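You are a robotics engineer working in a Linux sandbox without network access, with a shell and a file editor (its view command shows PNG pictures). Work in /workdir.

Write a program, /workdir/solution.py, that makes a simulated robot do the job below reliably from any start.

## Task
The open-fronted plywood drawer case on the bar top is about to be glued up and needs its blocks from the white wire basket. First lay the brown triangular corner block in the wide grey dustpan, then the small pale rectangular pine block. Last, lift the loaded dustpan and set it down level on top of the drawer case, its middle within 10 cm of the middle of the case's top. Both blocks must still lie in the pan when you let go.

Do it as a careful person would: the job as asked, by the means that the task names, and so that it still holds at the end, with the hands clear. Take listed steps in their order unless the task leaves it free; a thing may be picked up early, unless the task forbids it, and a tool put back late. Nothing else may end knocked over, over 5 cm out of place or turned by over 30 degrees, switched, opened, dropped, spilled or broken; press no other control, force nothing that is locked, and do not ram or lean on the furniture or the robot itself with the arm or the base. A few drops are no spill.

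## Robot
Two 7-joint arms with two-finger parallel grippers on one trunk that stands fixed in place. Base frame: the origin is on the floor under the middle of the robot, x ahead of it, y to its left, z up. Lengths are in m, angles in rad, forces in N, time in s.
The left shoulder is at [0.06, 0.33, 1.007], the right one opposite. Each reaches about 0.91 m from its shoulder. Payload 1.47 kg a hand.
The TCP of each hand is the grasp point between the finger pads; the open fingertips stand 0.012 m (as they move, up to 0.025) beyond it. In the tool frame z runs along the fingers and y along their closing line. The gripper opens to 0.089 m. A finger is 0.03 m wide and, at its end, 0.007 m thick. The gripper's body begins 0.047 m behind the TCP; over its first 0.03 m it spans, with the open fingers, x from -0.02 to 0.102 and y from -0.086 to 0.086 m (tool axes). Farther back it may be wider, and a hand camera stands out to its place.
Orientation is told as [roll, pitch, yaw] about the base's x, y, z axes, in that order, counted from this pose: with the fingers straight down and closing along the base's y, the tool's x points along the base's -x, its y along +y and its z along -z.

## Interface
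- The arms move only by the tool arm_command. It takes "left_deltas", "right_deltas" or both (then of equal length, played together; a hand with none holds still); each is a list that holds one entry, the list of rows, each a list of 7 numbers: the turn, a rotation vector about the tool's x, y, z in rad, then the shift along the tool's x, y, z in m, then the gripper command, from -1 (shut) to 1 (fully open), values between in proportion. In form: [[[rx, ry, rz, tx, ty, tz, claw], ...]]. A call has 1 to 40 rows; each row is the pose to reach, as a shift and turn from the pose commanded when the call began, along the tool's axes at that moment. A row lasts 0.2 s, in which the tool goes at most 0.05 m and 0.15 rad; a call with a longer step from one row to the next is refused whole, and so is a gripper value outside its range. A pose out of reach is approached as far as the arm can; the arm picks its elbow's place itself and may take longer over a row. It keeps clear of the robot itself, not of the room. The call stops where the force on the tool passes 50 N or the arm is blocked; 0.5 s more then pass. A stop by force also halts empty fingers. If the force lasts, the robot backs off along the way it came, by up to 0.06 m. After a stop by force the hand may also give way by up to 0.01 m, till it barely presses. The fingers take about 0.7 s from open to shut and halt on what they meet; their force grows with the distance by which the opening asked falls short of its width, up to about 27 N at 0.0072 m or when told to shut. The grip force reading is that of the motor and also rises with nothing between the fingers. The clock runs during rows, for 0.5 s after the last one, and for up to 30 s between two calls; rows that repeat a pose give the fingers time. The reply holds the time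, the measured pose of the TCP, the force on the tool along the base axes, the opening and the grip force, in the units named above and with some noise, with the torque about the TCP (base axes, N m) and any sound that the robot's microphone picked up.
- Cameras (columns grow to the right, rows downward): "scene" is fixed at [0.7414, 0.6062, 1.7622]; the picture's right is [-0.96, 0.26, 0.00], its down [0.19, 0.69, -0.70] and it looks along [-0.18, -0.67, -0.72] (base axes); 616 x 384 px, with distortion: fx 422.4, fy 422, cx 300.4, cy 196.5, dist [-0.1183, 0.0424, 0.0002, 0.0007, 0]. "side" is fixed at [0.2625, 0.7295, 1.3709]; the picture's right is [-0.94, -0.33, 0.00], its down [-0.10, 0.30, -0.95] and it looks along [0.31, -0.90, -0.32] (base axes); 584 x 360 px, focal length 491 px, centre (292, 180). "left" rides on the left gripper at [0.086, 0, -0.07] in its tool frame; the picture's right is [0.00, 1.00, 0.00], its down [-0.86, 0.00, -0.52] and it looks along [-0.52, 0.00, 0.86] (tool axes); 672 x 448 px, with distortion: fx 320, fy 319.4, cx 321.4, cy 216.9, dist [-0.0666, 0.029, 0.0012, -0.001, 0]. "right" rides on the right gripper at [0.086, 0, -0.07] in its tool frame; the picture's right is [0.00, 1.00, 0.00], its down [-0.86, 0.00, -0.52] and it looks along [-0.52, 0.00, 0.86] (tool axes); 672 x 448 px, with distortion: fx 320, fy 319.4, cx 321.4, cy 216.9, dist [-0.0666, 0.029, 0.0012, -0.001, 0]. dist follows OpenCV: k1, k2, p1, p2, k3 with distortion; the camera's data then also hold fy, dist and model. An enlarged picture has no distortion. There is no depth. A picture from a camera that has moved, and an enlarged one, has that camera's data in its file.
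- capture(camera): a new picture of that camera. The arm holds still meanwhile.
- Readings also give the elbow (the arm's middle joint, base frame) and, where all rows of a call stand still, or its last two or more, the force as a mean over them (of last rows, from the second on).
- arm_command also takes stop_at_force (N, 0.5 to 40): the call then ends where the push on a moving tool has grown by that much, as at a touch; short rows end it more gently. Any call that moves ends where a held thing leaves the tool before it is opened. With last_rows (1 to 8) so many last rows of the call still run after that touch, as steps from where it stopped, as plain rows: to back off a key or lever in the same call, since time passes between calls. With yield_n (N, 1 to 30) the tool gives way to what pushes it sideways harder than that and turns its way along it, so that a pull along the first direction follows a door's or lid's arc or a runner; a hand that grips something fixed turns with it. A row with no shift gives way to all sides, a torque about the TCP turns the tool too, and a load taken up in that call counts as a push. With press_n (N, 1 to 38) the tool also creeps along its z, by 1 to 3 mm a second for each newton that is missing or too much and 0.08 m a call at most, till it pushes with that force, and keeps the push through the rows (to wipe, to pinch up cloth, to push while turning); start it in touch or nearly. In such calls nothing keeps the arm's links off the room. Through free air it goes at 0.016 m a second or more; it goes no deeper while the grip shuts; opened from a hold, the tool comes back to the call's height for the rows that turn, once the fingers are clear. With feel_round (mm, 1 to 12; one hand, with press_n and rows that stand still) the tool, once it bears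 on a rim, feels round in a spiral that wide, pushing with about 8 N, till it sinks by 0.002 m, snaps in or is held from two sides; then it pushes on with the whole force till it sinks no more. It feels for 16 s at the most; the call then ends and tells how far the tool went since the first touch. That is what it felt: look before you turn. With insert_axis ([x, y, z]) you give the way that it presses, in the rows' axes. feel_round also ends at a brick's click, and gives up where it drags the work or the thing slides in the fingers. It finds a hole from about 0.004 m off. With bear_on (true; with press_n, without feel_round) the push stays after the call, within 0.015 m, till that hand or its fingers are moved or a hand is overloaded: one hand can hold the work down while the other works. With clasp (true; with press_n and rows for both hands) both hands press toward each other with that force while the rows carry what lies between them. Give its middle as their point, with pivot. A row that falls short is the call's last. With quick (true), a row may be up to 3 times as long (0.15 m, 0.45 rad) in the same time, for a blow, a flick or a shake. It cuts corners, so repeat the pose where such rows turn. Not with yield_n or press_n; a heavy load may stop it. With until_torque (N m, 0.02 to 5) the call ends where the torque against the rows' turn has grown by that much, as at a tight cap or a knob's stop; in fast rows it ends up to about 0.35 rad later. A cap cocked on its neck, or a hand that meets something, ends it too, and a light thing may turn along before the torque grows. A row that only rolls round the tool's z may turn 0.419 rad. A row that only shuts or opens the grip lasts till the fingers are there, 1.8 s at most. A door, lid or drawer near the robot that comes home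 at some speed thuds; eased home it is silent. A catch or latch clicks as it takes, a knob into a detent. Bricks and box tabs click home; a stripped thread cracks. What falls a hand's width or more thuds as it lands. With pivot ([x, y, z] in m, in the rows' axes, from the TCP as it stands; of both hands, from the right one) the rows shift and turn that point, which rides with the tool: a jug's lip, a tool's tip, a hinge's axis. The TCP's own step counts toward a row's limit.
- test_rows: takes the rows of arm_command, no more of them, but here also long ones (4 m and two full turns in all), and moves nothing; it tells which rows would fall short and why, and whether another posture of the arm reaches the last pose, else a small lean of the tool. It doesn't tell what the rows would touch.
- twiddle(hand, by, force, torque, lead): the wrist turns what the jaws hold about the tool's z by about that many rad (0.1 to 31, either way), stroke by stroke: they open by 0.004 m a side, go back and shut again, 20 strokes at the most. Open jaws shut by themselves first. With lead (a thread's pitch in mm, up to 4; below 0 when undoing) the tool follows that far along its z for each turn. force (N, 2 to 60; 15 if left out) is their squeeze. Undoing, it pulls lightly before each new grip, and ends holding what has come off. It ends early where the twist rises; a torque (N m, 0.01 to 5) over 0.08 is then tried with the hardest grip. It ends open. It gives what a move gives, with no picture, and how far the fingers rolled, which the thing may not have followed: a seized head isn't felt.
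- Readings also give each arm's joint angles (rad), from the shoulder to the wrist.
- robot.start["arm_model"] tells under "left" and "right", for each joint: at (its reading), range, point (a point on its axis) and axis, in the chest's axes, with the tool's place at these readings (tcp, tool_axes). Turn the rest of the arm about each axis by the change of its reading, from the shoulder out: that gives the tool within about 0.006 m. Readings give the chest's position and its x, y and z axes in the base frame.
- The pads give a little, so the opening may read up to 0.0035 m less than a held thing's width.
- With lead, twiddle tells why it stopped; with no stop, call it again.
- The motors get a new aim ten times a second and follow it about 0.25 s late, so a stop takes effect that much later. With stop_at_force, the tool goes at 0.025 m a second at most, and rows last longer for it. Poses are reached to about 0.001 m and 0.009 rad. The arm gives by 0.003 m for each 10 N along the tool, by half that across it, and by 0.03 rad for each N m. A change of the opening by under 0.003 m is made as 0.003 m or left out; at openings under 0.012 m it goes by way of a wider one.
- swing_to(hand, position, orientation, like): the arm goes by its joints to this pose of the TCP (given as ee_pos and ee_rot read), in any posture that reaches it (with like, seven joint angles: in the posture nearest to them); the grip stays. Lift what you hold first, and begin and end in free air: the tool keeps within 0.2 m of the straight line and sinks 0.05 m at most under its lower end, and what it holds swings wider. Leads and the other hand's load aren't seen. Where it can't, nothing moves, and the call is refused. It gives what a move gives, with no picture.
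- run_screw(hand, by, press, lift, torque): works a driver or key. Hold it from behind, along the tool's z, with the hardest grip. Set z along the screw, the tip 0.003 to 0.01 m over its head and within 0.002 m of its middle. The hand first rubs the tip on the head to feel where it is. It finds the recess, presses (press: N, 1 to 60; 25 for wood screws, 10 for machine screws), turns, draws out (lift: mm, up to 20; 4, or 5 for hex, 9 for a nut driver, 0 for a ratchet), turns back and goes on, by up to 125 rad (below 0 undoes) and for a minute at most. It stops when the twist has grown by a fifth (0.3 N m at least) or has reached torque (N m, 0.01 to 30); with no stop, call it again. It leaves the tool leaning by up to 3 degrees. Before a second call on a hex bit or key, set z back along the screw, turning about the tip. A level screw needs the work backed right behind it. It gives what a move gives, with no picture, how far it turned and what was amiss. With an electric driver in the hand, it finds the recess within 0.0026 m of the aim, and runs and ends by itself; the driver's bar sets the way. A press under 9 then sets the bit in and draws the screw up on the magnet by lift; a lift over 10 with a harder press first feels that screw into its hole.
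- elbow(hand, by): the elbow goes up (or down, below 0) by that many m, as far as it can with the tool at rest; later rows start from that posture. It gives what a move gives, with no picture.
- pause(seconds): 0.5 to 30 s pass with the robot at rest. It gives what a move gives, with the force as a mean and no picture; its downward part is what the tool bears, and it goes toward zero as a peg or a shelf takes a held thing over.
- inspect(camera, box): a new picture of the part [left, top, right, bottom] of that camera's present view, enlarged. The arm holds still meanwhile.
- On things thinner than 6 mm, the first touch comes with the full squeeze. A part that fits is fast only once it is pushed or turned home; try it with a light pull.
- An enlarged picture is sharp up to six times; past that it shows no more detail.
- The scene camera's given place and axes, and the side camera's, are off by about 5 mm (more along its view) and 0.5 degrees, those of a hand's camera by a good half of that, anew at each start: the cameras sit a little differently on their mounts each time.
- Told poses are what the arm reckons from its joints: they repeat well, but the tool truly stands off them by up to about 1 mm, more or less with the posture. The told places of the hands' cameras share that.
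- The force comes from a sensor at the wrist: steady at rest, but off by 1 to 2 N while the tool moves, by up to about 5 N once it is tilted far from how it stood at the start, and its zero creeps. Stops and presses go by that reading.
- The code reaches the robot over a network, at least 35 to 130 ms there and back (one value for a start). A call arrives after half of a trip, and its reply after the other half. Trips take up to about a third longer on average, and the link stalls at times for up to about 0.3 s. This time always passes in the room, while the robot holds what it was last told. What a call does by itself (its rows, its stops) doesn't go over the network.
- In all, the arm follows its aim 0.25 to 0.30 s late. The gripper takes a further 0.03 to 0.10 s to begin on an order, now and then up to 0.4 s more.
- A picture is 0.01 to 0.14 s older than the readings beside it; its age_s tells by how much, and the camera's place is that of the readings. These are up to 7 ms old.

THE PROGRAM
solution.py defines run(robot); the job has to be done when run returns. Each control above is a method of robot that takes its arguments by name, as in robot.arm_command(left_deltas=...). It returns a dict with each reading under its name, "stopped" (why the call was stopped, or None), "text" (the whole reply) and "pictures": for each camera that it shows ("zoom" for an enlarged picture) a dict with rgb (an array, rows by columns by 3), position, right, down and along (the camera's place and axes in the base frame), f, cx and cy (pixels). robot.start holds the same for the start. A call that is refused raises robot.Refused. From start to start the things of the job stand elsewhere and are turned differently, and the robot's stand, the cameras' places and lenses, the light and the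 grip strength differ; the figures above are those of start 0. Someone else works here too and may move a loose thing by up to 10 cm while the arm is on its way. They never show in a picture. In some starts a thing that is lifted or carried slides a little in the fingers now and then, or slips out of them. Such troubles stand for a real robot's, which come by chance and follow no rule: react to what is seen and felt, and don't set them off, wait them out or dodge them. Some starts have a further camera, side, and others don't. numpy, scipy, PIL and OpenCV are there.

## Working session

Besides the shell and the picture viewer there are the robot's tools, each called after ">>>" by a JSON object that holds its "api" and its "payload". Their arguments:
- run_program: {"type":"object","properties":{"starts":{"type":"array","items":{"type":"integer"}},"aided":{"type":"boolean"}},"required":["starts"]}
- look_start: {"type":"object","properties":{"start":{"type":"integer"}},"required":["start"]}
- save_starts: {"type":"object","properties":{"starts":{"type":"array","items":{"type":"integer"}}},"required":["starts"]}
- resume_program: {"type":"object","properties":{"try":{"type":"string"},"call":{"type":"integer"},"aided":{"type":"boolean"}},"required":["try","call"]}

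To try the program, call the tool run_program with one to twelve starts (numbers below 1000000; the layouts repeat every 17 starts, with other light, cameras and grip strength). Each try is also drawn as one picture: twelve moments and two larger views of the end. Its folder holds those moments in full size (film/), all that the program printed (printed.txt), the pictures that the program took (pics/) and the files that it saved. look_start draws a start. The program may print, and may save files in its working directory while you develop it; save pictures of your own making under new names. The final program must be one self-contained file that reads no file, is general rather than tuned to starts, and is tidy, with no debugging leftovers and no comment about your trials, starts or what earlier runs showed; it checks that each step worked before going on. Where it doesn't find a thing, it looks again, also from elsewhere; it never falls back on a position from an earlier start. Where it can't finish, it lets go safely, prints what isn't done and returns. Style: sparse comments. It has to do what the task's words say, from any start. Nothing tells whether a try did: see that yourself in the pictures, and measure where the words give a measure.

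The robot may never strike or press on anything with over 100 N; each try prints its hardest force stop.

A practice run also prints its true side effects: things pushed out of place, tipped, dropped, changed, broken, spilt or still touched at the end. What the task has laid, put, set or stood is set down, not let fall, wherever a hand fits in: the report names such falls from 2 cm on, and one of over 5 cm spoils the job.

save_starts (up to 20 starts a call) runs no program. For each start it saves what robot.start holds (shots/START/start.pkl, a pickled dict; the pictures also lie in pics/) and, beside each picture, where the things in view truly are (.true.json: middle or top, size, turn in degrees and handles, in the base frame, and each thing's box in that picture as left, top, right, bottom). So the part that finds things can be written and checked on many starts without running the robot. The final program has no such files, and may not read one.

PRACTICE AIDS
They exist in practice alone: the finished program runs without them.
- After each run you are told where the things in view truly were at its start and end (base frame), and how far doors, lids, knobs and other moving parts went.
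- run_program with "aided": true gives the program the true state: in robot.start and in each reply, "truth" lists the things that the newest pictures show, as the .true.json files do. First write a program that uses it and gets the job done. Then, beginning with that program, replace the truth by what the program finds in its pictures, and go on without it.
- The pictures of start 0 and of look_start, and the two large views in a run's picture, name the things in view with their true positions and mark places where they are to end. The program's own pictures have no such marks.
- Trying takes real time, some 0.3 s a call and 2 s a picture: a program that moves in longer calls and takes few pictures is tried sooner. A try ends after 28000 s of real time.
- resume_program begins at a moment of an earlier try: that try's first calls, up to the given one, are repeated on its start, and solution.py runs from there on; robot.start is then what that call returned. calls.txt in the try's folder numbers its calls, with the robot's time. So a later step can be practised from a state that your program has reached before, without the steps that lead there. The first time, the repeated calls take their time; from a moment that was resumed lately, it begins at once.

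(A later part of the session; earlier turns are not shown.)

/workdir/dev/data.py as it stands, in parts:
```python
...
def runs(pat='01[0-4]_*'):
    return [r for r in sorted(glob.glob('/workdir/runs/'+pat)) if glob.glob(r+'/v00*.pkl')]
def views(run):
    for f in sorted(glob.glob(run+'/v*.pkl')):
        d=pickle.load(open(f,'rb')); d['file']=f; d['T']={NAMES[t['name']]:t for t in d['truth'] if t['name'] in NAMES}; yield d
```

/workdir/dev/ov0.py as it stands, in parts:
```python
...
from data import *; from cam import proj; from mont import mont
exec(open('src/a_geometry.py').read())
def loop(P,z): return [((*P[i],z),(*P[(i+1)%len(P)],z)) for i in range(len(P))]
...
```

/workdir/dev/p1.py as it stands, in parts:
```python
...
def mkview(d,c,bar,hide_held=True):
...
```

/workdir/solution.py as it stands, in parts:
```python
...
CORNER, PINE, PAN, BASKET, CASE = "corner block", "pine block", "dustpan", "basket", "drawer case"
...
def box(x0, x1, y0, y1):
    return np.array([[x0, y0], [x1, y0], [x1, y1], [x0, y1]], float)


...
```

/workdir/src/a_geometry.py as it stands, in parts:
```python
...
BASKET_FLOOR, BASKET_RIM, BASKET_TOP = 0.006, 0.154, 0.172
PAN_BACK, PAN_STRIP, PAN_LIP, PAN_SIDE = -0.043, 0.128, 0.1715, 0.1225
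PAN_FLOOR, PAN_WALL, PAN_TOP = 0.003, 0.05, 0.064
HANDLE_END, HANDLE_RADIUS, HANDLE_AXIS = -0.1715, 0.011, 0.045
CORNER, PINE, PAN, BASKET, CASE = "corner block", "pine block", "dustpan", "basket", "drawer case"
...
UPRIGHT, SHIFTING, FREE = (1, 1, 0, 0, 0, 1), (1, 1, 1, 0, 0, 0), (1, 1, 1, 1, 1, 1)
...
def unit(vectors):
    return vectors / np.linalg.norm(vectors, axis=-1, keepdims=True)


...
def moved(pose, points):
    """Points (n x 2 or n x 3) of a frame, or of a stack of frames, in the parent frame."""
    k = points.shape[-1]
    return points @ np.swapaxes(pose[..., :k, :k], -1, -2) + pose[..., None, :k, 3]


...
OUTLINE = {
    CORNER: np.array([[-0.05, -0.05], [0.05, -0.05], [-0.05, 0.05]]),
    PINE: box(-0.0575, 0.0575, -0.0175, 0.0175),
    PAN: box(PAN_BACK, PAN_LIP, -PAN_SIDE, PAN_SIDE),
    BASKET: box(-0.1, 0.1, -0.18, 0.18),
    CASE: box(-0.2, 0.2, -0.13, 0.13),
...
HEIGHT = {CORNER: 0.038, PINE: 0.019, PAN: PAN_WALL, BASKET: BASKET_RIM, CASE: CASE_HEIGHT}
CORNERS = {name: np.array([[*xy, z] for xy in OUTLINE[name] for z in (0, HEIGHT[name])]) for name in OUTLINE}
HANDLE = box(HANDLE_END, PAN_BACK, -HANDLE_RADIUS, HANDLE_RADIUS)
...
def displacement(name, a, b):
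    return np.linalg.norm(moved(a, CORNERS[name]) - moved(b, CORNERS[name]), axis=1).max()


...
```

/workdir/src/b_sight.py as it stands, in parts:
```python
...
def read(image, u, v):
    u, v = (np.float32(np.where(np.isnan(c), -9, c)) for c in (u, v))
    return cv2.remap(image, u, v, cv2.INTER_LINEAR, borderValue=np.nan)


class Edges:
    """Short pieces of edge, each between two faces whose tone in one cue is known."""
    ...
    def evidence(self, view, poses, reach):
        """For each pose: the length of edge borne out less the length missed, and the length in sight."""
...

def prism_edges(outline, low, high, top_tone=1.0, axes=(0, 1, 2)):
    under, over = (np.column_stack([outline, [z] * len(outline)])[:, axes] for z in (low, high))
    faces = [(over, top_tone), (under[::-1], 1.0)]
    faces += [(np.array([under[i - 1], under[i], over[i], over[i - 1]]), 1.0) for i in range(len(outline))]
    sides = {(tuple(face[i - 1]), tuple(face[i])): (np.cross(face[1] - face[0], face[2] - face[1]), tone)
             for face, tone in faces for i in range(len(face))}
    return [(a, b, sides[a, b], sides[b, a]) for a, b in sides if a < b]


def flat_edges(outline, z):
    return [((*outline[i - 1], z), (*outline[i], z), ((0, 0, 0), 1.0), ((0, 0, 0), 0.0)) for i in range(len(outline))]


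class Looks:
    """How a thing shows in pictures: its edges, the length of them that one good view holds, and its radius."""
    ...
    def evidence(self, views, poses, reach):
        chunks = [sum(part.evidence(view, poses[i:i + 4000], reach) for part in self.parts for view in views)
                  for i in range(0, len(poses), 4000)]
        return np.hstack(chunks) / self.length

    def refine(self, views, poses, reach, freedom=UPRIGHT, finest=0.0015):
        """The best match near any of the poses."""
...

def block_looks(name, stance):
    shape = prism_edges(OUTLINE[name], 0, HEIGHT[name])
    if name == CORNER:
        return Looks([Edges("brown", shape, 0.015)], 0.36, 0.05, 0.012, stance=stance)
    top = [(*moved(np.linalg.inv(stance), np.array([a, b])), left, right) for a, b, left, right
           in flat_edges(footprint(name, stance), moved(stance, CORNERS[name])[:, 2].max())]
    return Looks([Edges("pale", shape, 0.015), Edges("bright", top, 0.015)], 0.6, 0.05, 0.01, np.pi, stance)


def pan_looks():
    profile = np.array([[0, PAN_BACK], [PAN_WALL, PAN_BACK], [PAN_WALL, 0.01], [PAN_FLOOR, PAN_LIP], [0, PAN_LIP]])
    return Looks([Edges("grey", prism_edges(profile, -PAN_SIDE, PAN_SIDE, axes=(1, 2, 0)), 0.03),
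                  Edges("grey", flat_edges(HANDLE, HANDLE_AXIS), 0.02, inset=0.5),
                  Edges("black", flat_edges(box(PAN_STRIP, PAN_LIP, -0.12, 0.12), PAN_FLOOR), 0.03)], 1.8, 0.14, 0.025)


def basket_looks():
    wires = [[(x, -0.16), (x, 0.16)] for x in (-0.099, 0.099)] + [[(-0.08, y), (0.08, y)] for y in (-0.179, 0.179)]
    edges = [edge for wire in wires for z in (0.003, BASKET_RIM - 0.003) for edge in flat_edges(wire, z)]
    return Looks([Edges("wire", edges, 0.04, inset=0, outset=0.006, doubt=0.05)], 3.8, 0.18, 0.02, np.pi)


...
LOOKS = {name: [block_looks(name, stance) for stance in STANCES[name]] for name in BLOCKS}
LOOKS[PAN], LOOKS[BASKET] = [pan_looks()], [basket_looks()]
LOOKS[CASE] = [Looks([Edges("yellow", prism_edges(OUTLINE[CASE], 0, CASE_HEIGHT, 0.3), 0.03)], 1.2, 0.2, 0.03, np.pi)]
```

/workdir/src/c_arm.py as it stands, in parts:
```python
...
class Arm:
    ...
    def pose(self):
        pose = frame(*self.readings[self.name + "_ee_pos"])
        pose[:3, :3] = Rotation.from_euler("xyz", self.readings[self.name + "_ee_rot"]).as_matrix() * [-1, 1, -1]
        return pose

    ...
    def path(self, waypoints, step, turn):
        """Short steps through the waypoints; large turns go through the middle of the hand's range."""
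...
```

View /workdir/dev/m1.png

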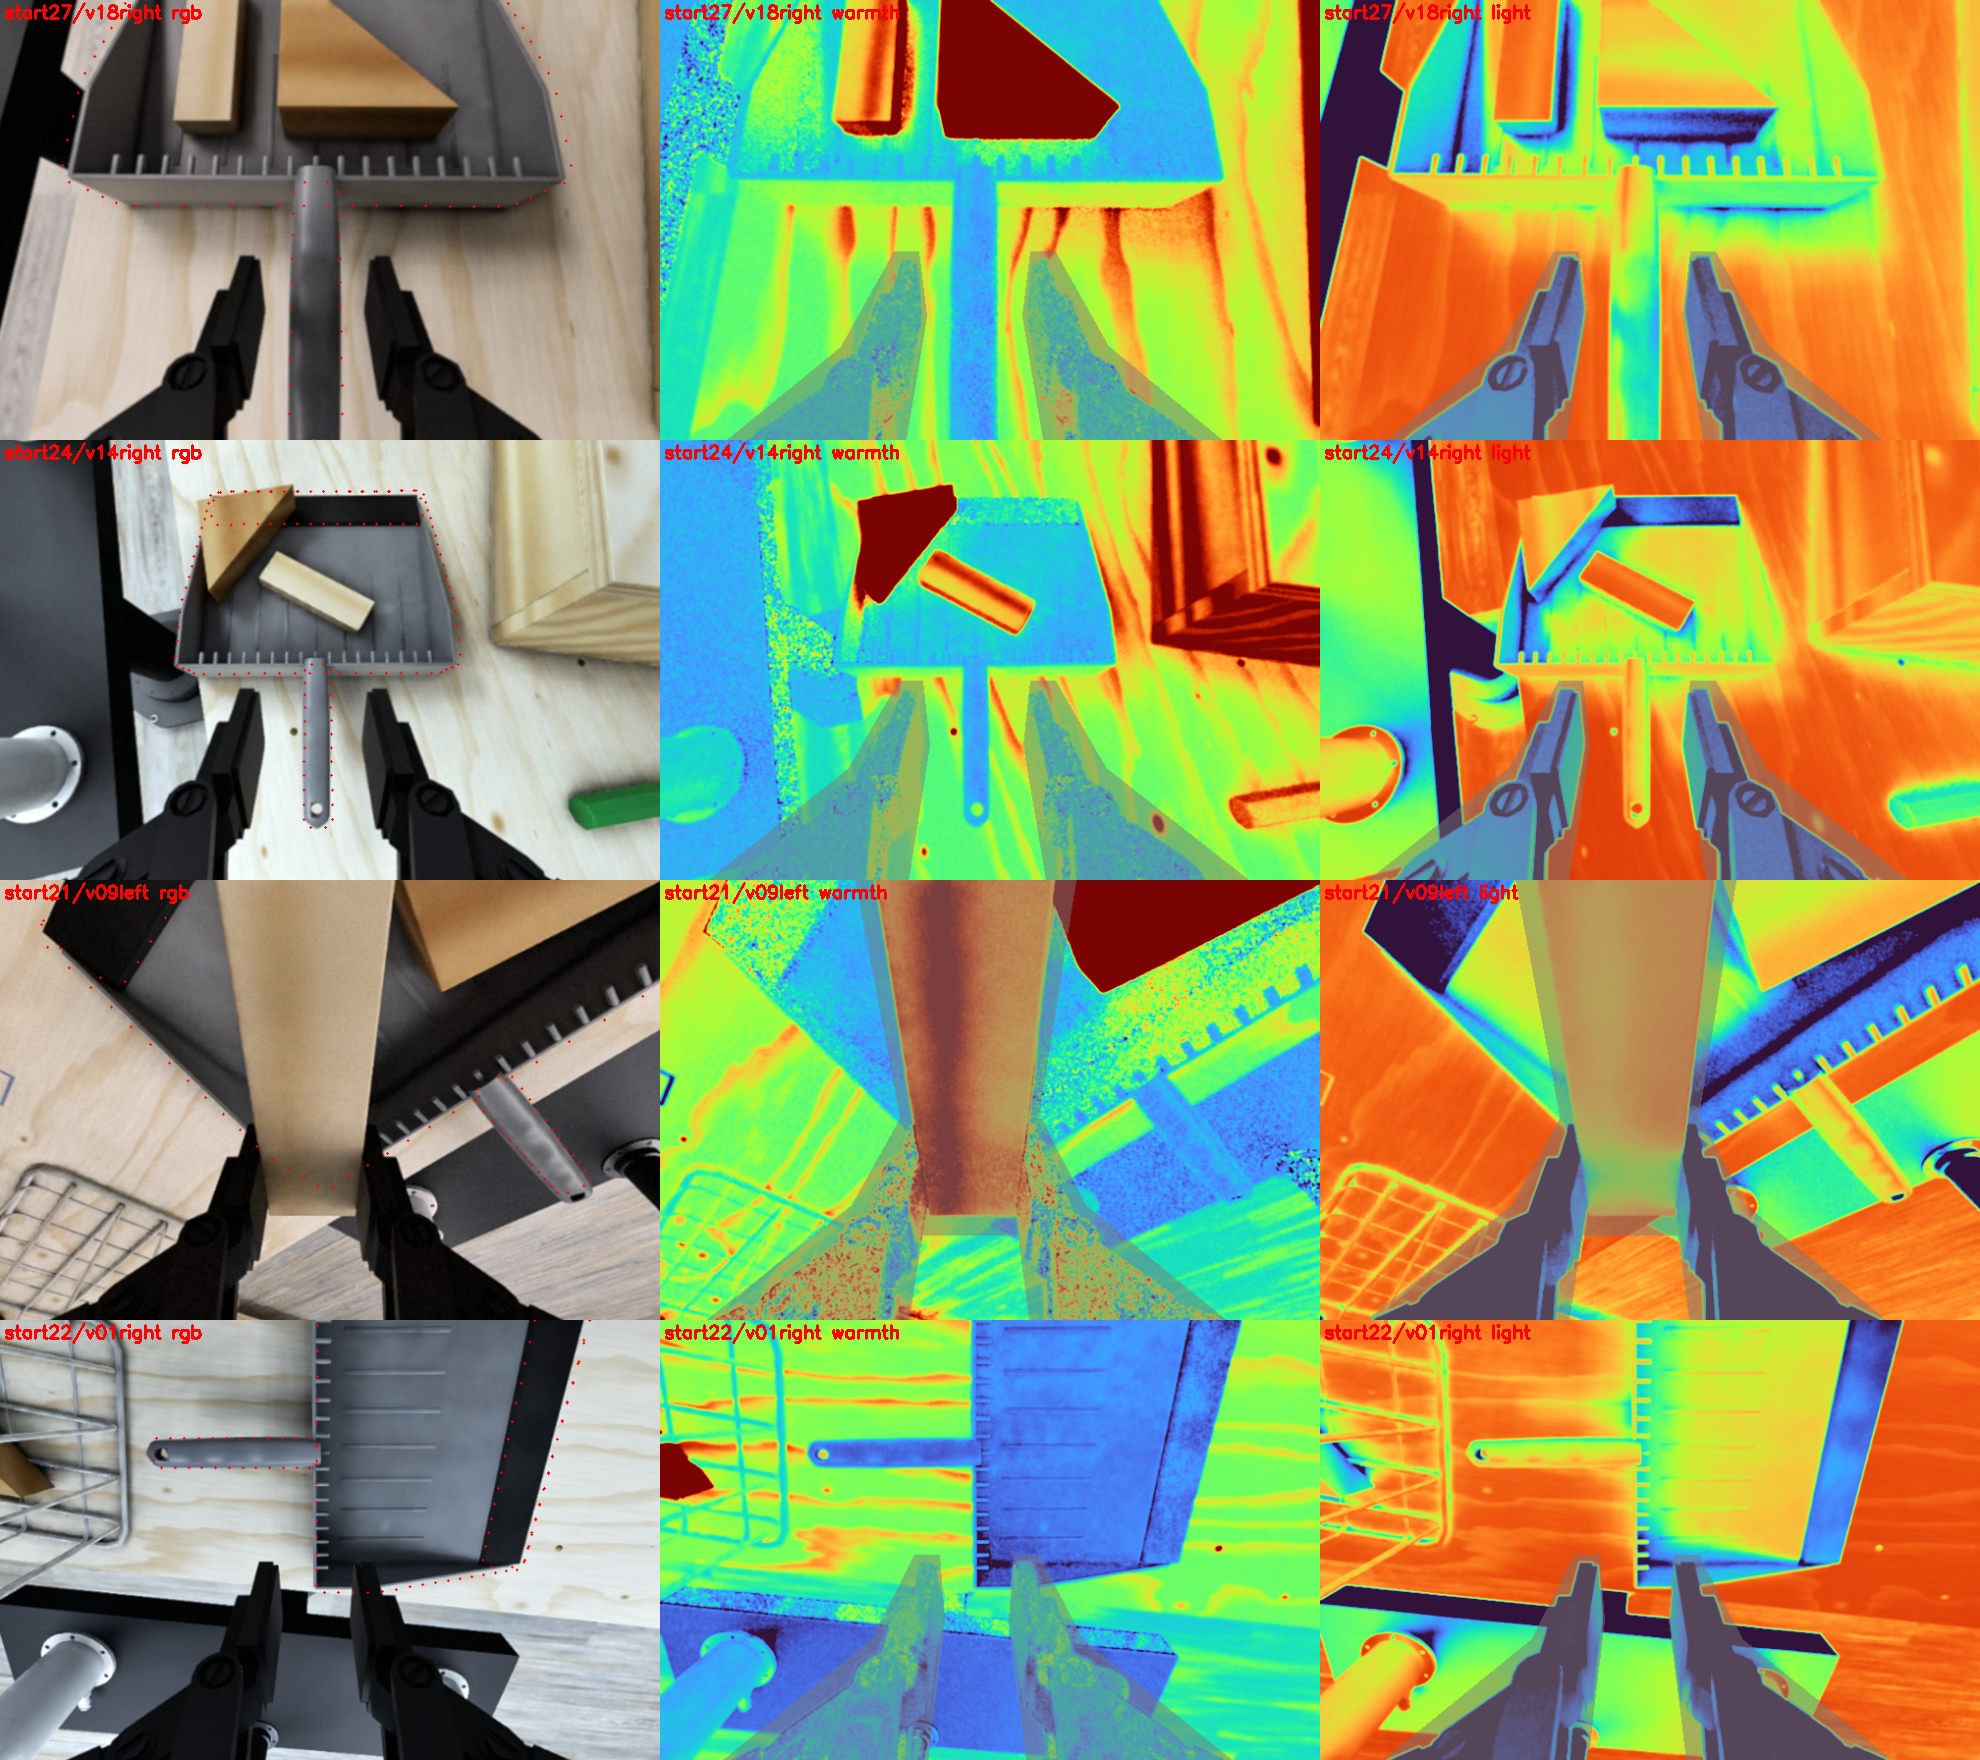

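```bash
cd /workdir; cat > dev/p7.py <<'EOF'
import sys; sys.path.insert(0,"/workdir/dev"); from inc import inc; inc("p1",globals())
D=[]
for r in runs('01[034]*'):
    bar={}
    for d in views(r):
        V={c:mkview(d,c,bar) for c in d['pictures'] if c!='scene' and (d['tag']=='dustpan' or d['file'].endswith('v00_survey.pkl'))}
        if d['tag']=='dustpan' and PAN in d['T']:
            v=list(V.values())[0]; v.maps={k:v.cue(*k) for k in (('grey',0),('black',0))}; v.cue=(lambda v:lambda n,b: v.maps[n,0])(v); v.light=v.warmth=v.hidden=None; D.append((v,d['known'][PAN]))
print(len(D))
def model(P):
    rim=[(P['back'],-P['w'],P['h']),(P['knee'],-P['w'],P['h']),(P['lip'],-P['wl'],P['hl']),(P['lip'],P['wl'],P['hl']),(P['knee'],P['w'],P['h']),(P['back'],P['w'],P['h'])]
    E=lambda L:[(L[i-1],L[i],((0,0,0),1.0),((0,0,0),0.0)) for i in range(len(L))]
    H=[(P['he'],-P['r'],P['hz2']),(-.045,-P['r'],P['hz']),(-.045,P['r'],P['hz']),(P['he'],P['r'],P['hz2'])]
    return Looks([Edges('grey',E(rim),0.01),Edges('grey',E(H),0.01),Edges('black',flat_edges(box(P['s0'],P['s1'],-P['sw'],P['sw']),0.003),0.01)],1.8,.14)
P=dict(back=-.043,w=.12,h=.05,knee=.01,lip=.169,wl=.12,hl=.004,he=-.17,r=.011,hz=.045,hz2=.045,s0=.128,s1=.169,sw=.118)
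poses=[p for v,p in D]
def sc(P,reach):
    L=model(P); return np.mean([L.evidence([v],p[None],reach)[0,0] for (v,_),p in zip(D,poses)])
for it,(reach,st) in enumerate([(0.003,.001),(0.002,.001),(0.0015,.0005),(0.0015,.0005)]):
    if it:
        L=model(P); poses=[L.refine([v],p[None],0.003,finest=0.001).pose for (v,_),p in zip(D,poses)]
        off=np.array([(np.linalg.inv(t)@p)[:2,3] for (v,t),p in zip(D,poses)]); print('off',np.median(off,0).round(4),off.std(0).round(4))
    for k in P:
        m=5 if k=='knee' else 1
        c=[P[k]+m*st*i for i in range(-3,4)]; P[k]=round(c[int(np.argmax([sc({**P,k:x},reach) for x in c]))],4)
    print(P,sc(P,reach),flush=True)
EOF
python3 dev/p7.py
```

```text
86
{'back': -0.043, 'w': 0.118, 'h': 0.048, 'knee': 0.005, 'lip': 0.168, 'wl': 0.12, 'hl': 0.003, 'he': -0.172, 'r': 0.012, 'hz': 0.048, 'hz2': 0.046, 's0': 0.127, 's1': 0.168, 'sw': 0.12} 0.25013635
off [0.0001 0.0005] [0.0016 0.0015]
{'back': -0.043, 'w': 0.119, 'h': 0.047, 'knee': 0.005, 'lip': 0.169, 'wl': 0.119, 'hl': 0.003, 'he': -0.17, 'r': 0.011, 'hz': 0.049, 'hz2': 0.049, 's0': 0.126, 's1': 0.168, 'sw': 0.12} 0.26103777
off [0.0002 0.0004] [0.0016 0.0015]
{'back': -0.043, 'w': 0.12, 'h': 0.0465, 'knee': 0.0075, 'lip': 0.1685, 'wl': 0.119, 'hl': 0.0025, 'he': -0.1685, 'r': 0.011, 'hz': 0.0475, 'hz2': 0.0505, 's0': 0.126, 's1': 0.168, 'sw': 0.12} 0.2598344
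off [0.0002 0.0006] [0.0015 0.0015]
{'back': -0.043, 'w': 0.1205, 'h': 0.046, 'knee': 0.0075, 'lip': 0.1685, 'wl': 0.119, 'hl': 0.0025, 'he': -0.1675, 'r': 0.011, 'hz': 0.047, 'hz2': 0.051, 's0': 0.126, 's1': 0.168, 'sw': 0.12} 0.2621894
```

```bash
cd /workdir; python3 - <<'EOF'
s=open('src/a_geometry.py').read()
s=s.replace('PAN_BACK, PAN_STRIP, PAN_LIP, PAN_SIDE = -0.043, 0.128, 0.1715, 0.1225','PAN_BACK, PAN_STRIP, PAN_LIP, PAN_SIDE = -0.043, 0.126, 0.1685, 0.12')
s=s.replace('0.003, 0.05, 0.064','0.003, 0.047, 0.064').replace('-0.1715, 0.011, 0.045','-0.17, 0.011, 0.047')
open('src/a_geometry.py','w').write(s)
s=open('src/b_sight.py').read()
a=s.index('def prism_edges'); b=s.index('def flat_edges')
s=s[:a]+'''def prism_edges(outline, low, high, top=1.0, side=1.0, up=(0, 0, 1), axes=(0, 1, 2)):
    """Edges of a prism with the normals and tones of their faces; those that face up have the tone top."""
    under, over = (np.column_stack([outline, [z] * len(outline)])[:, axes] for z in (low, high))
    faces = [over, under[::-1]] + [[under[i - 1], under[i], over[i], over[i - 1]] for i in range(len(outline))]
    sides = {}
    for face in faces:
        normal = unit(np.cross(face[1] - face[0], face[2] - face[1]))
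        for i in range(len(face)):
            sides[tuple(face[i - 1]), tuple(face[i])] = normal, top if normal @ up > 0.5 else side
    return [(a, b, sides[a, b], sides[b, a]) for a, b in sides if a < b and sides[a, b][1] + sides[b, a][1]]


'''+s[b:]
a=s.index('def block_looks'); b=s.index('def basket_looks')
s=s[:a]+'''def block_looks(name, stance):
    shape = OUTLINE[name], 0, HEIGHT[name]
    if name == CORNER:
        return Looks([Edges("brown", prism_edges(*shape), 0.015)], 0.36, 0.05, 0.012, stance=stance)
    top = prism_edges(*shape, side=0, up=stance[2, :3])
    return Looks([Edges("pale", prism_edges(*shape), 0.015), Edges("bright", top, 0.015)], 0.6, 0.05, 0.01, np.pi, stance)


def pan_looks():
    profile = np.array([[0, PAN_BACK], [PAN_WALL, PAN_BACK], [PAN_WALL, 0.006], [PAN_FLOOR, PAN_LIP], [0, PAN_LIP]])
    return Looks([Edges("grey", prism_edges(profile, -PAN_SIDE, PAN_SIDE, side=PS, axes=(1, 2, 0)), 0.025),
                  Edges("grey", flat_edges(HANDLE, HANDLE_AXIS), 0.02, inset=0.5),
                  Edges("black", flat_edges(box(PAN_STRIP, PAN_LIP, -PAN_SIDE, PAN_SIDE), PAN_FLOOR), 0.03)],
                 1.8, 0.14, 0.025)


'''.replace('PS','0.25')+s[b:]
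s=s.replace('CASE_HEIGHT, 0.3)','CASE_HEIGHT, top=0.3)')
open('src/b_sight.py','w').write(s)
EOF
cat > dev/p8.py <<'EOF'
import sys; sys.path.insert(0,"/workdir/dev"); from inc import inc; inc("p1",globals())
for r in runs(sys.argv[1]):
    bar={}
    for d in views(r):
        if d['tag']!='held' and not d['file'].endswith('v00_survey.pkl'): continue
        V={c:mkview(d,c,bar) for c in d['pictures']}
        if d['tag']!='held': continue
        c=[c for c in('left','right') if d['arms'][c]['holding']]
        if not c: continue
        c=c[0]; a=d['arms'][c]; p0=a['pose']@np.linalg.inv(a['grip']); s=f"{d['file'][14:]} {c} gap{a['gap']:.3f} true tilt {d['T'][PAN].get('tilt',0)} z {d['T'][PAN]['foot_top_z'][0]:.3f} nom {p0[2,3]:.3f}"
        for vs in ([V[c]],list(V.values())):
            m=LOOKS[PAN][0].refine(vs,p0[None],0.01,FREE); e=np.degrees(Rotation.from_matrix(m.pose[:3,:3]).as_euler('xyz'))
            s+=f" | q{m.quality:.2f} s{m.seen:.2f} r{e[0]:+.1f} p{e[1]:+.1f} tilt{np.degrees(np.arccos(m.pose[2,2])):.1f} low{moved(m.pose,CORNERS[PAN])[:,2].min():.3f}"
        o='left' if c=='right' else 'right'
        for k in (o,'scene'):
            m=LOOKS[CASE][0].refine([V[k]],d['known'][CASE][None],0.015); s+=f" | case q{m.quality:.2f} s{m.seen:.1f} {displacement(CASE,m.pose,d['known'][CASE])*1000:.0f}"
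        print(s,flush=True)
EOF
python3 dev/p8.py '01[034]*' & python3 dev/p6.py '01[034]*' > /tmp/p4.txt; wait; grep -v "block'" /tmp/p4.txt
```

```text
010_start0/v03_held.pkl right gap0.003 true tilt 1 z 0.918 nom 0.920 | q0.14 s0.13 r+2.7 p+2.2 tilt3.5 low0.900 | q0.47 s1.61 r-0.3 p+4.1 tilt4.1 low0.911 | case q0.44 s1.1 20 | case q0.27 s0.7 3
010_start0/v04_held.pkl right gap0.003 true tilt 0 z 0.925 nom 0.925 | q0.13 s0.12 r+3.6 p+2.1 tilt4.1 low0.904 | q0.50 s1.59 r-0.3 p+3.6 tilt3.6 low0.918 | case q0.45 s1.1 20 | case q0.27 s0.7 2
010_start0/v05_held.pkl right gap0.003 true tilt 1 z 0.923 nom 0.924 | q0.02 s0.11 r+4.0 p-1.2 tilt4.2 low0.915 | q0.24 s1.69 r-0.1 p-1.3 tilt1.3 low0.916 | case q0.45 s1.1 20 | case q0.28 s0.7 5
010_start0/v19_held.pkl left gap0.022 true tilt 0 z 0.917 nom 0.919 | q0.12 s0.15 r-0.5 p-4.0 tilt4.0 low0.914 | q0.30 s1.92 r-0.4 p-0.9 tilt1.0 low0.918 | case q0.52 s1.1 2 | case q0.29 s0.7 6
010_start0/v20_held.pkl left gap0.022 true tilt 0 z 1.091 nom 1.093 | q0.13 s0.15 r+0.2 p-2.5 tilt2.5 low1.089 | q0.38 s1.83 r+0.2 p+0.3 tilt0.3 low1.093 | case q0.31 s1.1 4 | case q0.26 s0.7 3
010_start0/v21_held.pkl left gap0.022 true tilt 1 z 1.089 nom 1.093 | q0.12 s0.15 r-0.8 p-3.2 tilt3.3 low1.087 | q0.23 s1.47 r-0.8 p-1.6 tilt1.8 low1.089 | case q0.50 s1.1 2 | case q0.31 s0.7 6
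010_start2/v13_held.pkl right gap0.022 true tilt 1 z 0.914 nom 0.920 | q0.13 s0.22 r+6.2 p-4.7 tilt7.8 low0.907 | q0.24 s2.06 r+1.3 p+2.3 tilt2.6 low0.914 | case q0.54 s1.1 9 | case q0.33 s1.1 16
010_start2/v14_held.pkl right gap0.022 true tilt 1 z 1.088 nom 1.093 | q0.12 s0.22 r+6.4 p-3.9 tilt7.5 low1.081 | q0.32 s1.68 r+0.7 p+4.0 tilt4.0 low1.085 | case q0.48 s1.1 9 | case q0.39 s1.1 17
010_start2/v15_held.pkl right gap0.022 true tilt 2 z 1.083 nom 1.092 | q0.17 s0.20 r-0.5 p-0.9 tilt1.0 low1.087 | q0.38 s1.15 r-0.9 p+0.2 tilt1.0 low1.095 | case q0.50 s1.1 8 | case q0.33 s1.1 16
010_start3/v13_held.pkl left gap0.003 true tilt 0 z 0.918 nom 0.920 | q0.17 s0.16 r-0.8 p-3.9 tilt4.0 low0.911 | q0.37 s1.75 r-0.6 p+1.1 tilt1.2 low0.921 | case q0.56 s1.1 11 | case q0.50 s1.1 12
010_start3/v14_held.pkl left gap0.003 true tilt 0 z 1.084 nom 1.085 | q0.17 s0.16 r-1.4 p-4.0 tilt4.3 low1.076 | q0.37 s1.45 r+0.6 p+2.0 tilt2.1 low1.083 | case q0.51 s1.1 11 | case q0.53 s1.1 12
010_start3/v15_held.pkl left gap0.003 true tilt 1 z 1.080 nom 1.084 | q0.18 s0.17 r-0.8 p-3.2 tilt3.3 low1.076 | q0.20 s1.38 r+1.9 p-1.3 tilt2.3 low1.073 | case q0.52 s1.1 12 | case q0.45 s1.1 11
013_start18/v13_held.pkl right gap0.003 true tilt 0 z 0.918 nom 0.919 | q0.17 s0.15 r-2.6 p-0.5 tilt2.6 low0.907 | q0.40 s1.43 r+0.7 p+1.7 tilt1.8 low0.901 | case q0.60 s0.8 20 | case q0.56 s1.1 11
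013_start18/v14_held.pkl right gap0.003 true tilt 0 z 1.084 nom 1.085 | q0.12 s0.16 r-1.9 p-6.0 tilt6.3 low1.056 | q0.44 s1.06 r+2.1 p+0.1 tilt2.1 low1.070 | case q0.61 s0.8 20 | case q0.57 s1.1 11
013_start18/v15_held.pkl right gap0.003 true tilt 1 z 1.085 nom 1.086 | q0.16 s0.14 r-2.7 p+1.1 tilt2.9 low1.071 | q0.40 s0.97 r+1.5 p-0.2 tilt1.5 low1.077 | case q0.58 s0.8 19 | case q0.49 s1.1 9
013_start21/v13_held.pkl left gap0.022 true tilt 1 z 0.918 nom 0.920 | q0.17 s0.20 r+0.1 p-1.4 tilt1.4 low0.917 | q0.39 s1.92 r-0.1 p+0.3 tilt0.3 low0.917 | case q0.55 s1.1 10 | case q0.50 s1.1 4
013_start21/v14_held.pkl left gap0.022 true tilt 0 z 1.084 nom 1.085 | q0.19 s0.20 r+0.2 p-1.3 tilt1.3 low1.082 | q0.41 s1.56 r-0.3 p+0.8 tilt0.9 low1.080 | case q0.57 s1.1 11 | case q0.52 s1.1 5
013_start21/v15_held.pkl left gap0.022 true tilt 1 z 1.083 nom 1.086 | q0.19 s0.20 r+0.1 p-1.4 tilt1.4 low1.082 | q0.37 s1.14 r+0.2 p-1.0 tilt1.0 low1.083 | case q0.54 s1.1 10 | case q0.45 s1.1 5
013_start22/v03_held.pkl right gap0.003 true tilt 1 z 0.916 nom 0.920 | q0.14 s0.13 r-4.5 p+3.0 tilt5.5 low0.896 | q0.15 s1.79 r-0.1 p+1.5 tilt1.5 low0.917 | case q0.58 s1.0 4 | case q0.38 s0.7 14
013_start22/v04_held.pkl right gap0.003 true tilt 1 z 0.923 nom 0.926 | q0.12 s0.11 r-3.2 p+1.5 tilt3.6 low0.908 | q0.14 s1.82 r-0.3 p-0.5 tilt0.5 low0.924 | case q0.58 s1.0 4 | case q0.38 s0.7 14
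013_start22/v05_held.pkl right gap0.003 true tilt 1 z 0.920 nom 0.924 | q0.05 s0.11 r-0.3 p+0.7 tilt0.7 low0.924 | q0.31 s1.88 r-2.4 p+1.7 tilt2.9 low0.912 | case q0.58 s1.0 4 | case q0.38 s0.7 14
013_start22/v19_held.pkl right gap0.022 true tilt 1 z 0.917 nom 0.921 | q0.17 s0.20 r+1.3 p-2.2 tilt2.5 low0.914 | q0.37 s1.97 r-2.0 p+1.4 tilt2.4 low0.912 | case q0.57 s1.0 4 | case q0.38 s0.7 15
013_start22/v20_held.pkl right gap0.022 true tilt 1 z 1.081 nom 1.084 | q0.19 s0.20 r+1.1 p-1.0 tilt1.4 low1.080 | q0.45 s1.67 r+0.4 p+1.0 tilt1.1 low1.079 | case q0.50 s1.0 5 | case q0.38 s0.7 14
013_start22/v21_held.pkl right gap0.022 true tilt 1 z 1.081 nom 1.085 | q0.19 s0.20 r-0.1 p-1.1 tilt1.1 low1.082 | q0.36 s1.09 r-0.0 p+0.6 tilt0.6 low1.082 | case q0.57 s1.0 5 | case q0.37 s0.7 11
014_start23/v19_held.pkl right gap0.022 true tilt 2 z 0.913 nom 0.920 | q0.12 s0.22 r+6.8 p-2.7 tilt7.3 low0.907 | q0.33 s2.06 r+0.4 p+1.4 tilt1.5 low0.914 | case q0.62 s1.0 10 | case q0.50 s1.1 12
014_start23/v20_held.pkl right gap0.022 true tilt 1 z 1.086 nom 1.092 | q0.16 s0.26 r+6.4 p-2.9 tilt7.0 low1.073 | q0.39 s1.63 r+0.1 p+0.8 tilt0.9 low1.085 | case q0.62 s1.0 10 | case q0.50 s1.1 11
014_start23/v21_held.pkl right gap0.022 true tilt 6 z 1.062 nom 1.092 | q0.33 s0.36 r+0.7 p+5.9 tilt5.9 low1.063 | q0.24 s1.15 r+1.8 p+5.1 tilt5.4 low1.061 | case q0.59 s1.0 10 | case q0.48 s1.1 11
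014_start24/v16_held.pkl right gap0.022 true tilt 1 z 0.914 nom 0.921 | q0.12 s0.22 r+7.0 p-3.2 tilt7.7 low0.907 | q0.20 s1.94 r+0.7 p+0.4 tilt0.8 low0.914 | case q0.52 s1.0 5 | case q0.43 s1.1 13
014_start24/v17_held.pkl right gap0.022 true tilt 1 z 1.079 nom 1.085 | q0.14 s0.24 r+4.7 p-2.7 tilt5.4 low1.070 | q0.29 s1.58 r+0.5 p+2.0 tilt2.0 low1.074 | case q0.54 s1.0 5 | case q0.50 s1.1 12
014_start24/v18_held.pkl right gap0.022 true tilt 2 z 1.075 nom 1.083 | q0.18 s0.20 r-0.0 p+0.5 tilt0.5 low1.079 | q0.20 s1.09 r-1.3 p+2.7 tilt3.0 low1.065 | case q0.50 s1.0 5 | case q0.48 s1.1 12
014_start25/v13_held.pkl right gap0.022 true tilt 1 z 0.914 nom 0.921 | q0.13 s0.29 r+1.7 p-2.1 tilt2.7 low0.905 | q0.47 s2.09 r-0.9 p+1.3 tilt1.5 low0.908 | case q0.52 s1.1 4 | case q0.28 s1.1 9
014_start25/v14_held.pkl right gap0.022 true tilt 1 z 1.079 nom 1.085 | q0.15 s0.29 r+0.5 p+0.7 tilt0.8 low1.071 | q0.53 s1.66 r-0.6 p+1.4 tilt1.6 low1.073 | case q0.58 s1.1 4 | case q0.33 s1.1 9
014_start25/v15_held.pkl right gap0.022 true tilt 2 z 1.079 nom 1.086 | q0.19 s0.20 r+0.5 p+0.4 tilt0.7 low1.081 | q0.33 s1.25 r-0.4 p-0.3 tilt0.5 low1.081 | case q0.51 s1.1 4 | case q0.29 s1.1 11
014_start27/v03_held.pkl right gap0.022 true tilt 1 z 0.915 nom 0.920 | q0.15 s0.26 r+3.2 p-1.4 tilt3.5 low0.908 | q0.28 s2.05 r-0.3 p+5.1 tilt5.1 low0.902 | case q0.55 s0.8 12 | case q0.48 s1.1 13
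014_start27/v04_held.pkl right gap0.022 true tilt 1 z 0.920 nom 0.925 | q0.14 s0.25 r+3.3 p-1.3 tilt3.5 low0.913 | q0.30 s2.04 r-0.4 p+3.9 tilt3.9 low0.912 | case q0.54 s0.8 11 | case q0.48 s1.1 13
014_start27/v05_held.pkl right gap0.022 true tilt 1 z 0.920 nom 0.925 | q0.16 s0.25 r+3.4 p-2.8 tilt4.4 low0.910 | q0.32 s2.07 r+0.6 p+4.9 tilt5.0 low0.907 | case q0.58 s0.8 14 | case q0.50 s1.1 12
014_start27/v19_held.pkl right gap0.022 true tilt 1 z 0.915 nom 0.920 | q0.14 s0.19 r+4.4 p-3.3 tilt5.5 low0.913 | q0.30 s2.05 r-0.3 p+4.6 tilt4.6 low0.904 | case q0.60 s0.9 12 | case q0.49 s1.1 12
014_start27/v20_held.pkl right gap0.022 true tilt 1 z 1.088 nom 1.092 | q0.11 s0.22 r+5.9 p-4.1 tilt7.2 low1.078 | q0.31 s1.60 r+0.9 p-0.4 tilt0.9 low1.088 | case q0.47 s0.9 10 | case q0.51 s1.1 13
014_start27/v21_held.pkl right gap0.022 true tilt 1 z 1.088 nom 1.093 | q0.20 s0.21 r-0.1 p-1.5 tilt1.5 low1.087 | q0.33 s0.98 r-0.2 p+0.4 tilt0.5 low1.088 | case q0.59 s0.9 13 | case q0.53 s1.1 13
014_start29/v13_held.pkl left gap0.022 true tilt 2 z 0.912 nom 0.919 | q0.19 s0.23 r+0.9 p+0.1 tilt0.9 low0.915 | q0.43 s2.19 r+2.6 p+1.8 tilt3.2 low0.906 | case q0.56 s1.0 3 | case q0.47 s1.1 9
014_start29/v14_held.pkl left gap0.022 true tilt 1 z 1.081 nom 1.085 | q0.22 s0.22 r+1.1 p+0.7 tilt1.3 low1.079 | q0.47 s1.78 r+1.2 p+1.6 tilt2.0 low1.076 | case q0.58 s1.0 4 | case q0.49 s1.1 10
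014_start29/v15_held.pkl left gap0.022 true tilt 1 z 1.079 nom 1.086 | q0.21 s0.21 r+0.7 p+1.4 tilt1.6 low1.077 | q0.29 s1.16 r+0.1 p+2.4 tilt2.4 low1.072 | case q0.54 s1.0 3 | case q0.31 s1.1 11
014_start31/v03_held.pkl right gap0.022 true tilt 1 z 0.915 nom 0.919 | q0.10 s0.22 r-2.4 p-1.3 tilt2.7 low0.912 | q0.29 s1.86 r+0.7 p+2.8 tilt2.9 low0.908 | case q0.53 s0.9 3 | case q0.27 s0.7 25
014_start31/v04_held.pkl right gap0.022 true tilt 0 z 0.895 nom 0.926 | q0.42 s0.43 r+0.0 p-0.4 tilt0.4 low0.895 | q0.35 s2.12 r-0.3 p+0.9 tilt0.9 low0.893 | case q0.53 s0.9 3 | case q0.27 s0.7 25
014_start31/v05_held.pkl right gap0.022 true tilt 0 z 0.895 nom 0.926 | q0.18 s0.25 r+7.5 p+0.7 tilt7.6 low0.895 | q0.45 s2.19 r-0.2 p+0.5 tilt0.5 low0.894 | case q0.53 s0.9 3 | case q0.28 s0.7 25
014_start32/v13_held.pkl right gap0.003 true tilt 0 z 0.895 nom 0.920 | q0.22 s0.24 r-0.0 p+0.5 tilt0.5 low0.900 | q0.41 s1.62 r-1.1 p-0.5 tilt1.2 low0.899 | case q0.48 s1.0 11 | case q0.23 s0.7 12
014_start32/v14_held.pkl right gap0.003 true tilt 2 z 1.052 nom 1.083 | q0.19 s0.30 r-0.7 p+3.1 tilt3.1 low1.057 | q0.38 s1.28 r+0.0 p+0.9 tilt0.9 low1.058 | case q0.49 s1.0 11 | case q0.23 s0.7 14
014_start32/v15_held.pkl right gap0.003 true tilt 2 z 1.058 nom 1.090 | q0.34 s0.35 r+0.4 p+0.3 tilt0.5 low1.062 | q0.25 s1.17 r-0.7 p+1.0 tilt1.2 low1.062 | case q0.45 s1.0 12 | case q0.27 s0.7 10
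014_start33/v16_held.pkl right gap0.003 true tilt 1 z 0.918 nom 0.921 | q0.19 s0.18 r-0.7 p-2.6 tilt2.7 low0.913 | q0.15 s1.82 r-1.8 p+2.0 tilt2.7 low0.905 | case q0.50 s1.0 8 | case q0.27 s0.7 14
014_start33/v17_held.pkl right gap0.003 true tilt 4 z 1.058 nom 1.084 | q0.30 s0.31 r-3.5 p-0.4 tilt3.5 low1.060 | q0.20 s1.47 r-2.9 p+0.3 tilt2.9 low1.069 | case q0.51 s1.0 8 | case q0.26 s0.7 14
014_start33/v18_held.pkl right gap0.003 true tilt 6 z 1.056 nom 1.085 | q0.33 s0.34 r-5.4 p-0.6 tilt5.4 low1.055 | q0.33 s1.19 r-6.7 p+1.3 tilt6.8 low1.063 | case q0.49 s1.0 8 | case q0.28 s0.7 16
010_start0/v15_dustpan.pkl left ('dustpan', True) [ 1.3 -1.7] 0.1 q0.23 s0.46 false-0.08
010_start2/v04_dustpan.pkl left ('dustpan', True) [-2.7 -1.6] 0.8 q0.24 s0.25 false0.07
010_start2/v09_dustpan.pkl left ('dustpan', True) [ 2.4 -1.2] 0.4 q0.21 s0.34 false-0.08
010_start2/v12_dustpan.pkl right ('dustpan', False) [ 0.1 -3.7] 0.1 q0.18 s0.39 false0.03
010_start3/v04_dustpan.pkl left ('dustpan', True) [-0.1 -0.5] 0.4 q0.19 s0.16 false0.03
013_start18/v04_dustpan.pkl right ('dustpan', True) [-0.4 -0.1] 0.1 q0.18 s0.15 false0.03
013_start18/v09_dustpan.pkl right ('dustpan', True) [-0.4 -0.4] -0.0 q0.47 s0.52 false0.35
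013_start21/v03_dustpan.pkl left ('dustpan', True) [0.6 1.5] -0.8 q0.11 s0.30 false0.10
013_start21/v04_dustpan.pkl left ('dustpan', True) [0.3 0.4] 0.1 q0.17 s0.16 false0.10
013_start21/v08_dustpan.pkl left ('dustpan', True) [0.8 2.6] -2.0 q0.14 s0.35 false0.11
013_start21/v09_dustpan.pkl left ('dustpan', True) [-1.7  3.2] -1.8 q0.22 s0.36 false0.06
013_start22/v10_dustpan.pkl left ('dustpan', True) [ 1.4 -0.5] 1.2 q0.11 s0.10 false0.04
013_start22/v14_dustpan.pkl left ('dustpan', True) [-0.5  0.4] 1.0 q0.20 s0.38 false0.13
013_start22/v15_dustpan.pkl left ('dustpan', True) [ 3.9 -5.1] 4.8 q0.13 s0.36 false0.03
014_start23/v15_dustpan.pkl left ('dustpan', True) [ 2.3 -1.6] 0.7 q0.24 s0.36 false0.12
014_start23/v18_dustpan.pkl right ('dustpan', False) [-0.5 -3.4] 0.2 q0.16 s0.38 false0.18
014_start29/v03_dustpan.pkl left ('dustpan', True) [-3.   3.1] 0.5 q0.19 s0.34 false0.02
014_start29/v04_dustpan.pkl left ('dustpan', True) [-2.4  2.4] 0.8 q0.17 s0.16 false-0.03
014_start29/v08_dustpan.pkl left ('dustpan', True) [-0.4  2. ] 0.5 q0.24 s0.36 false0.03
014_start29/v09_dustpan.pkl left ('dustpan', True) [0.3 0.4] 1.3 q0.23 s0.41 false0.09
014_start32/v04_dustpan.pkl right ('dustpan', True) [ 0.8 -0.7] 0.4 q0.18 s0.16 false0.01
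014_start33/v07_dustpan.pkl left ('dustpan', True) [-4.9 -1. ] 0.0 q0.14 s0.16 false0.07
014_start33/v12_dustpan.pkl left ('dustpan', True) [ 4.4 -2.5] -0.3 q0.41 s0.59 false-0.00
('dustpan', False) 34 [[-2.91, -1.69, 0.09, 1.73, 3.06], [-3.72, -1.71, 0.3, 2.31, 3.59], [-1.37, -0.42, 0.09, 0.45, 0.91], [0.16, 0.27, 0.52, 0.64, 0.66], [0.38, 0.38, 0.71, 0.94, 0.94], [-0.13, -0.0, 0.13, 0.2, 0.27]]
('dustpan', True) 52 [[-4.92, -2.39, 0.2, 2.3, 4.43], [-5.05, -2.53, -0.81, 1.47, 3.21], [-1.99, -0.84, 0.04, 0.85, 4.83], [0.11, 0.17, 0.33, 0.57, 0.64], [0.1, 0.16, 0.37, 0.59, 0.67], [-0.09, -0.03, 0.06, 0.21, 0.35]]
```

```bash
cd /workdir; grep -h -o "T\[[^]]*\] [a-zA-Z].*" runs/01[345]*/log.txt | sed 's/T\[[^]]*\] //; s/[-0-9.]\+/N/g' | cut -c1-230 | sort | uniq -c | sort -rn | head -20; cat dev/x1.py; grep -n -B1 -A3 "left the" runs/014_start2[34]/log.txt | cut -c1-330 | head -30
```

```text
     25 stopped in row N (left hand): the force on the tool changed by as muc  |stopped in row N (left hand): the force on the tool changed by as much as was asked; the commanded pose now lies on the row's line, as far along as the tool g
     11 stopped in row N (right hand): the force on the tool changed by as muc  |stopped in row N (right hand): the force on the tool changed by as much as was asked; the commanded pose now lies on the row's line, as far along as the tool
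      5 stopped in row N (left hand): the held thing left the tool; the comman  |stopped in row N (left hand): the held thing left the tool; the commanded pose is now the measured one
      4 stopped in row N (right hand): the force on the tool changed by as mu  |stopped in row N (right hand): the force on the tool changed by as much as was asked; the commanded pose now lies on the row's line, as far along as the tool 
      3 stopped in row N (left hand): the force on the tool changed by as much  |stopped in row N (left hand): the force on the tool changed by as much as was asked; the commanded pose now lies on the row's line, as far along as the tool 
      2 stopped in row N (left hand): the held thing left the tool; the comman  |heard: thud stopped in row N (left hand): the held thing left the tool; the commanded pose is now the measured one
      1 stopped in row N (left hand): the held thing left the tool; the comma  |heard: thud stopped in row N (left hand): the held thing left the tool; the commanded pose is now the measured one
def run(robot):
    readings=dict(robot.start); arm=Arm(robot,'left',readings)
    def T(n='corner block'):
        r=robot.capture(camera='scene'); D={t['name']:t for t in r['truth']}
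        print('   ',[(k[:6],D[k]['centre'],D[k]['yaw'],D[k]['tilt']) for k in ('corner block','pine block','freezer basket') if k in D],readings['left_contact_force'],np.round(arm.pose[:3,3],3))
        return true_poses(r['truth'])
    arm.move(at_height(arm.pose,1.12)); P=T(); arm.set_fingers(0.0)
    def drag(name,pt,heading,tilt,roll,by,press):
        P=T(); top=moved(P[name],np.array([[*pt,THICKNESS[name]]]))[0]
        tool=tool_pose(top,heading,tilt,roll)@frame(z=-fingertip(0))
        print('room',arm.room(tool,0.0,solids(P,[BASKET])),arm.room(frame(*by)@tool,0.0,solids(P,[BASKET])))
        arm.move(at_height(tool,1.12)); arm.feel(raised(tool,0.02),5); print('left',arm.feel(raised(tool,-0.01),press),readings['left_contact_force'])
        goal=frame(*by)@arm.pose
        print(arm.send(arm.path([goal],0.005,0.05),press_n=press)); T()
        arm.move(at_height(arm.pose,1.12))
    drag(CORNER,(-0.038,0.015),np.pi/2,0,0,(0.035,0),4)
    drag(CORNER,(-0.025,-0.005),-np.pi/2,0,0,(0.0,0.03),4)
    drag(PINE,(0,0),-np.pi/2,0,0,(0.0,0.04),4)
    drag(PINE,(0,0),-np.pi/2,-0.4,0,(0.0,-0.05),4)
    T()
runs/014_start23/log.txt-66-      ~ corner block [0.496, 0.141, 0.94] yaw -88.0 tilt 0 z [0.921, 0.959]
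runs/014_start23/log.txt:67:46 arm_command left n7 sfNone t85.4 p[0.4699, 0.1642, 1.0773] r[   0.   -5. -133.] q[0.3, -0.1, 0.0, 1.8, 0.1, 1.4, 1.2] e1.30 gap0.0 gf21.1 F[0.1, 0.0, 0.0] T[0.01, 0.0, 0.01] stopped in row 6 (left hand): the held thing left the tool; the comman  |stopped in row 6 (left hand): the held thing left th
runs/014_start23/log.txt-68-      ~ corner block [0.496, 0.14, 0.92] yaw -88.0 tilt 0 z [0.901, 0.939]
runs/014_start23/log.txt-69-### Setback: the corner block slipped out of the fingers
runs/014_start23/log.txt-70-47 arm_command left n3 sfNone t86.7 p[0.47, 0.1639, 1.1693] r[  -0.   -5. -133.] q[0.3, -0.0, 0.0, 1.5, 0.1, 1.7, 1.2] e1.30 gap0.0 gf20.9 F[0.1, -0.2, -0.5] T[0.03, 0.0, 0.0]  
--
runs/014_start23/log.txt-92-      ~ corner block [0.495, 0.141, 1.107] yaw -87.0 tilt 0 z [1.088, 1.126]
runs/014_start23/log.txt:93:64 arm_command left n17 sfNone t116.5 p[0.441, -0.0432, 1.1723] r[  1.   5. 159.] q[0.5, 0.2, 0.3, 1.2, -0.1, 1.6, 0.5] e1.28 gap0.0 gf21.1 F[-0.3, -0.3, 0.4] T[0.06, -0.03, 0.02] stopped in row 13 (left hand): the held thing left the tool; the comma  |heard: thud stopped in row 13 (left hand): the he
runs/014_start23/log.txt-94-      ~ corner block [0.431, -0.156, 0.918] yaw 142.0 tilt 180 z [0.898, 0.937]
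runs/014_start23/log.txt-95-### Setback: the corner block slipped out of the fingers
runs/014_start23/log.txt-96-65 swing_to left n0 sfNone t118.2 p[0.4499, 0.2599, 1.4099] r[ -0.  58. 180.] q[0.3, -0.6, -0.0, 1.8, -0.3, 1.0, 0.3] e1.27 gap0.0 gf20.9 F[-0.3, 0.0, -0.2] T[0.0, -0.05, -0.01]  
```

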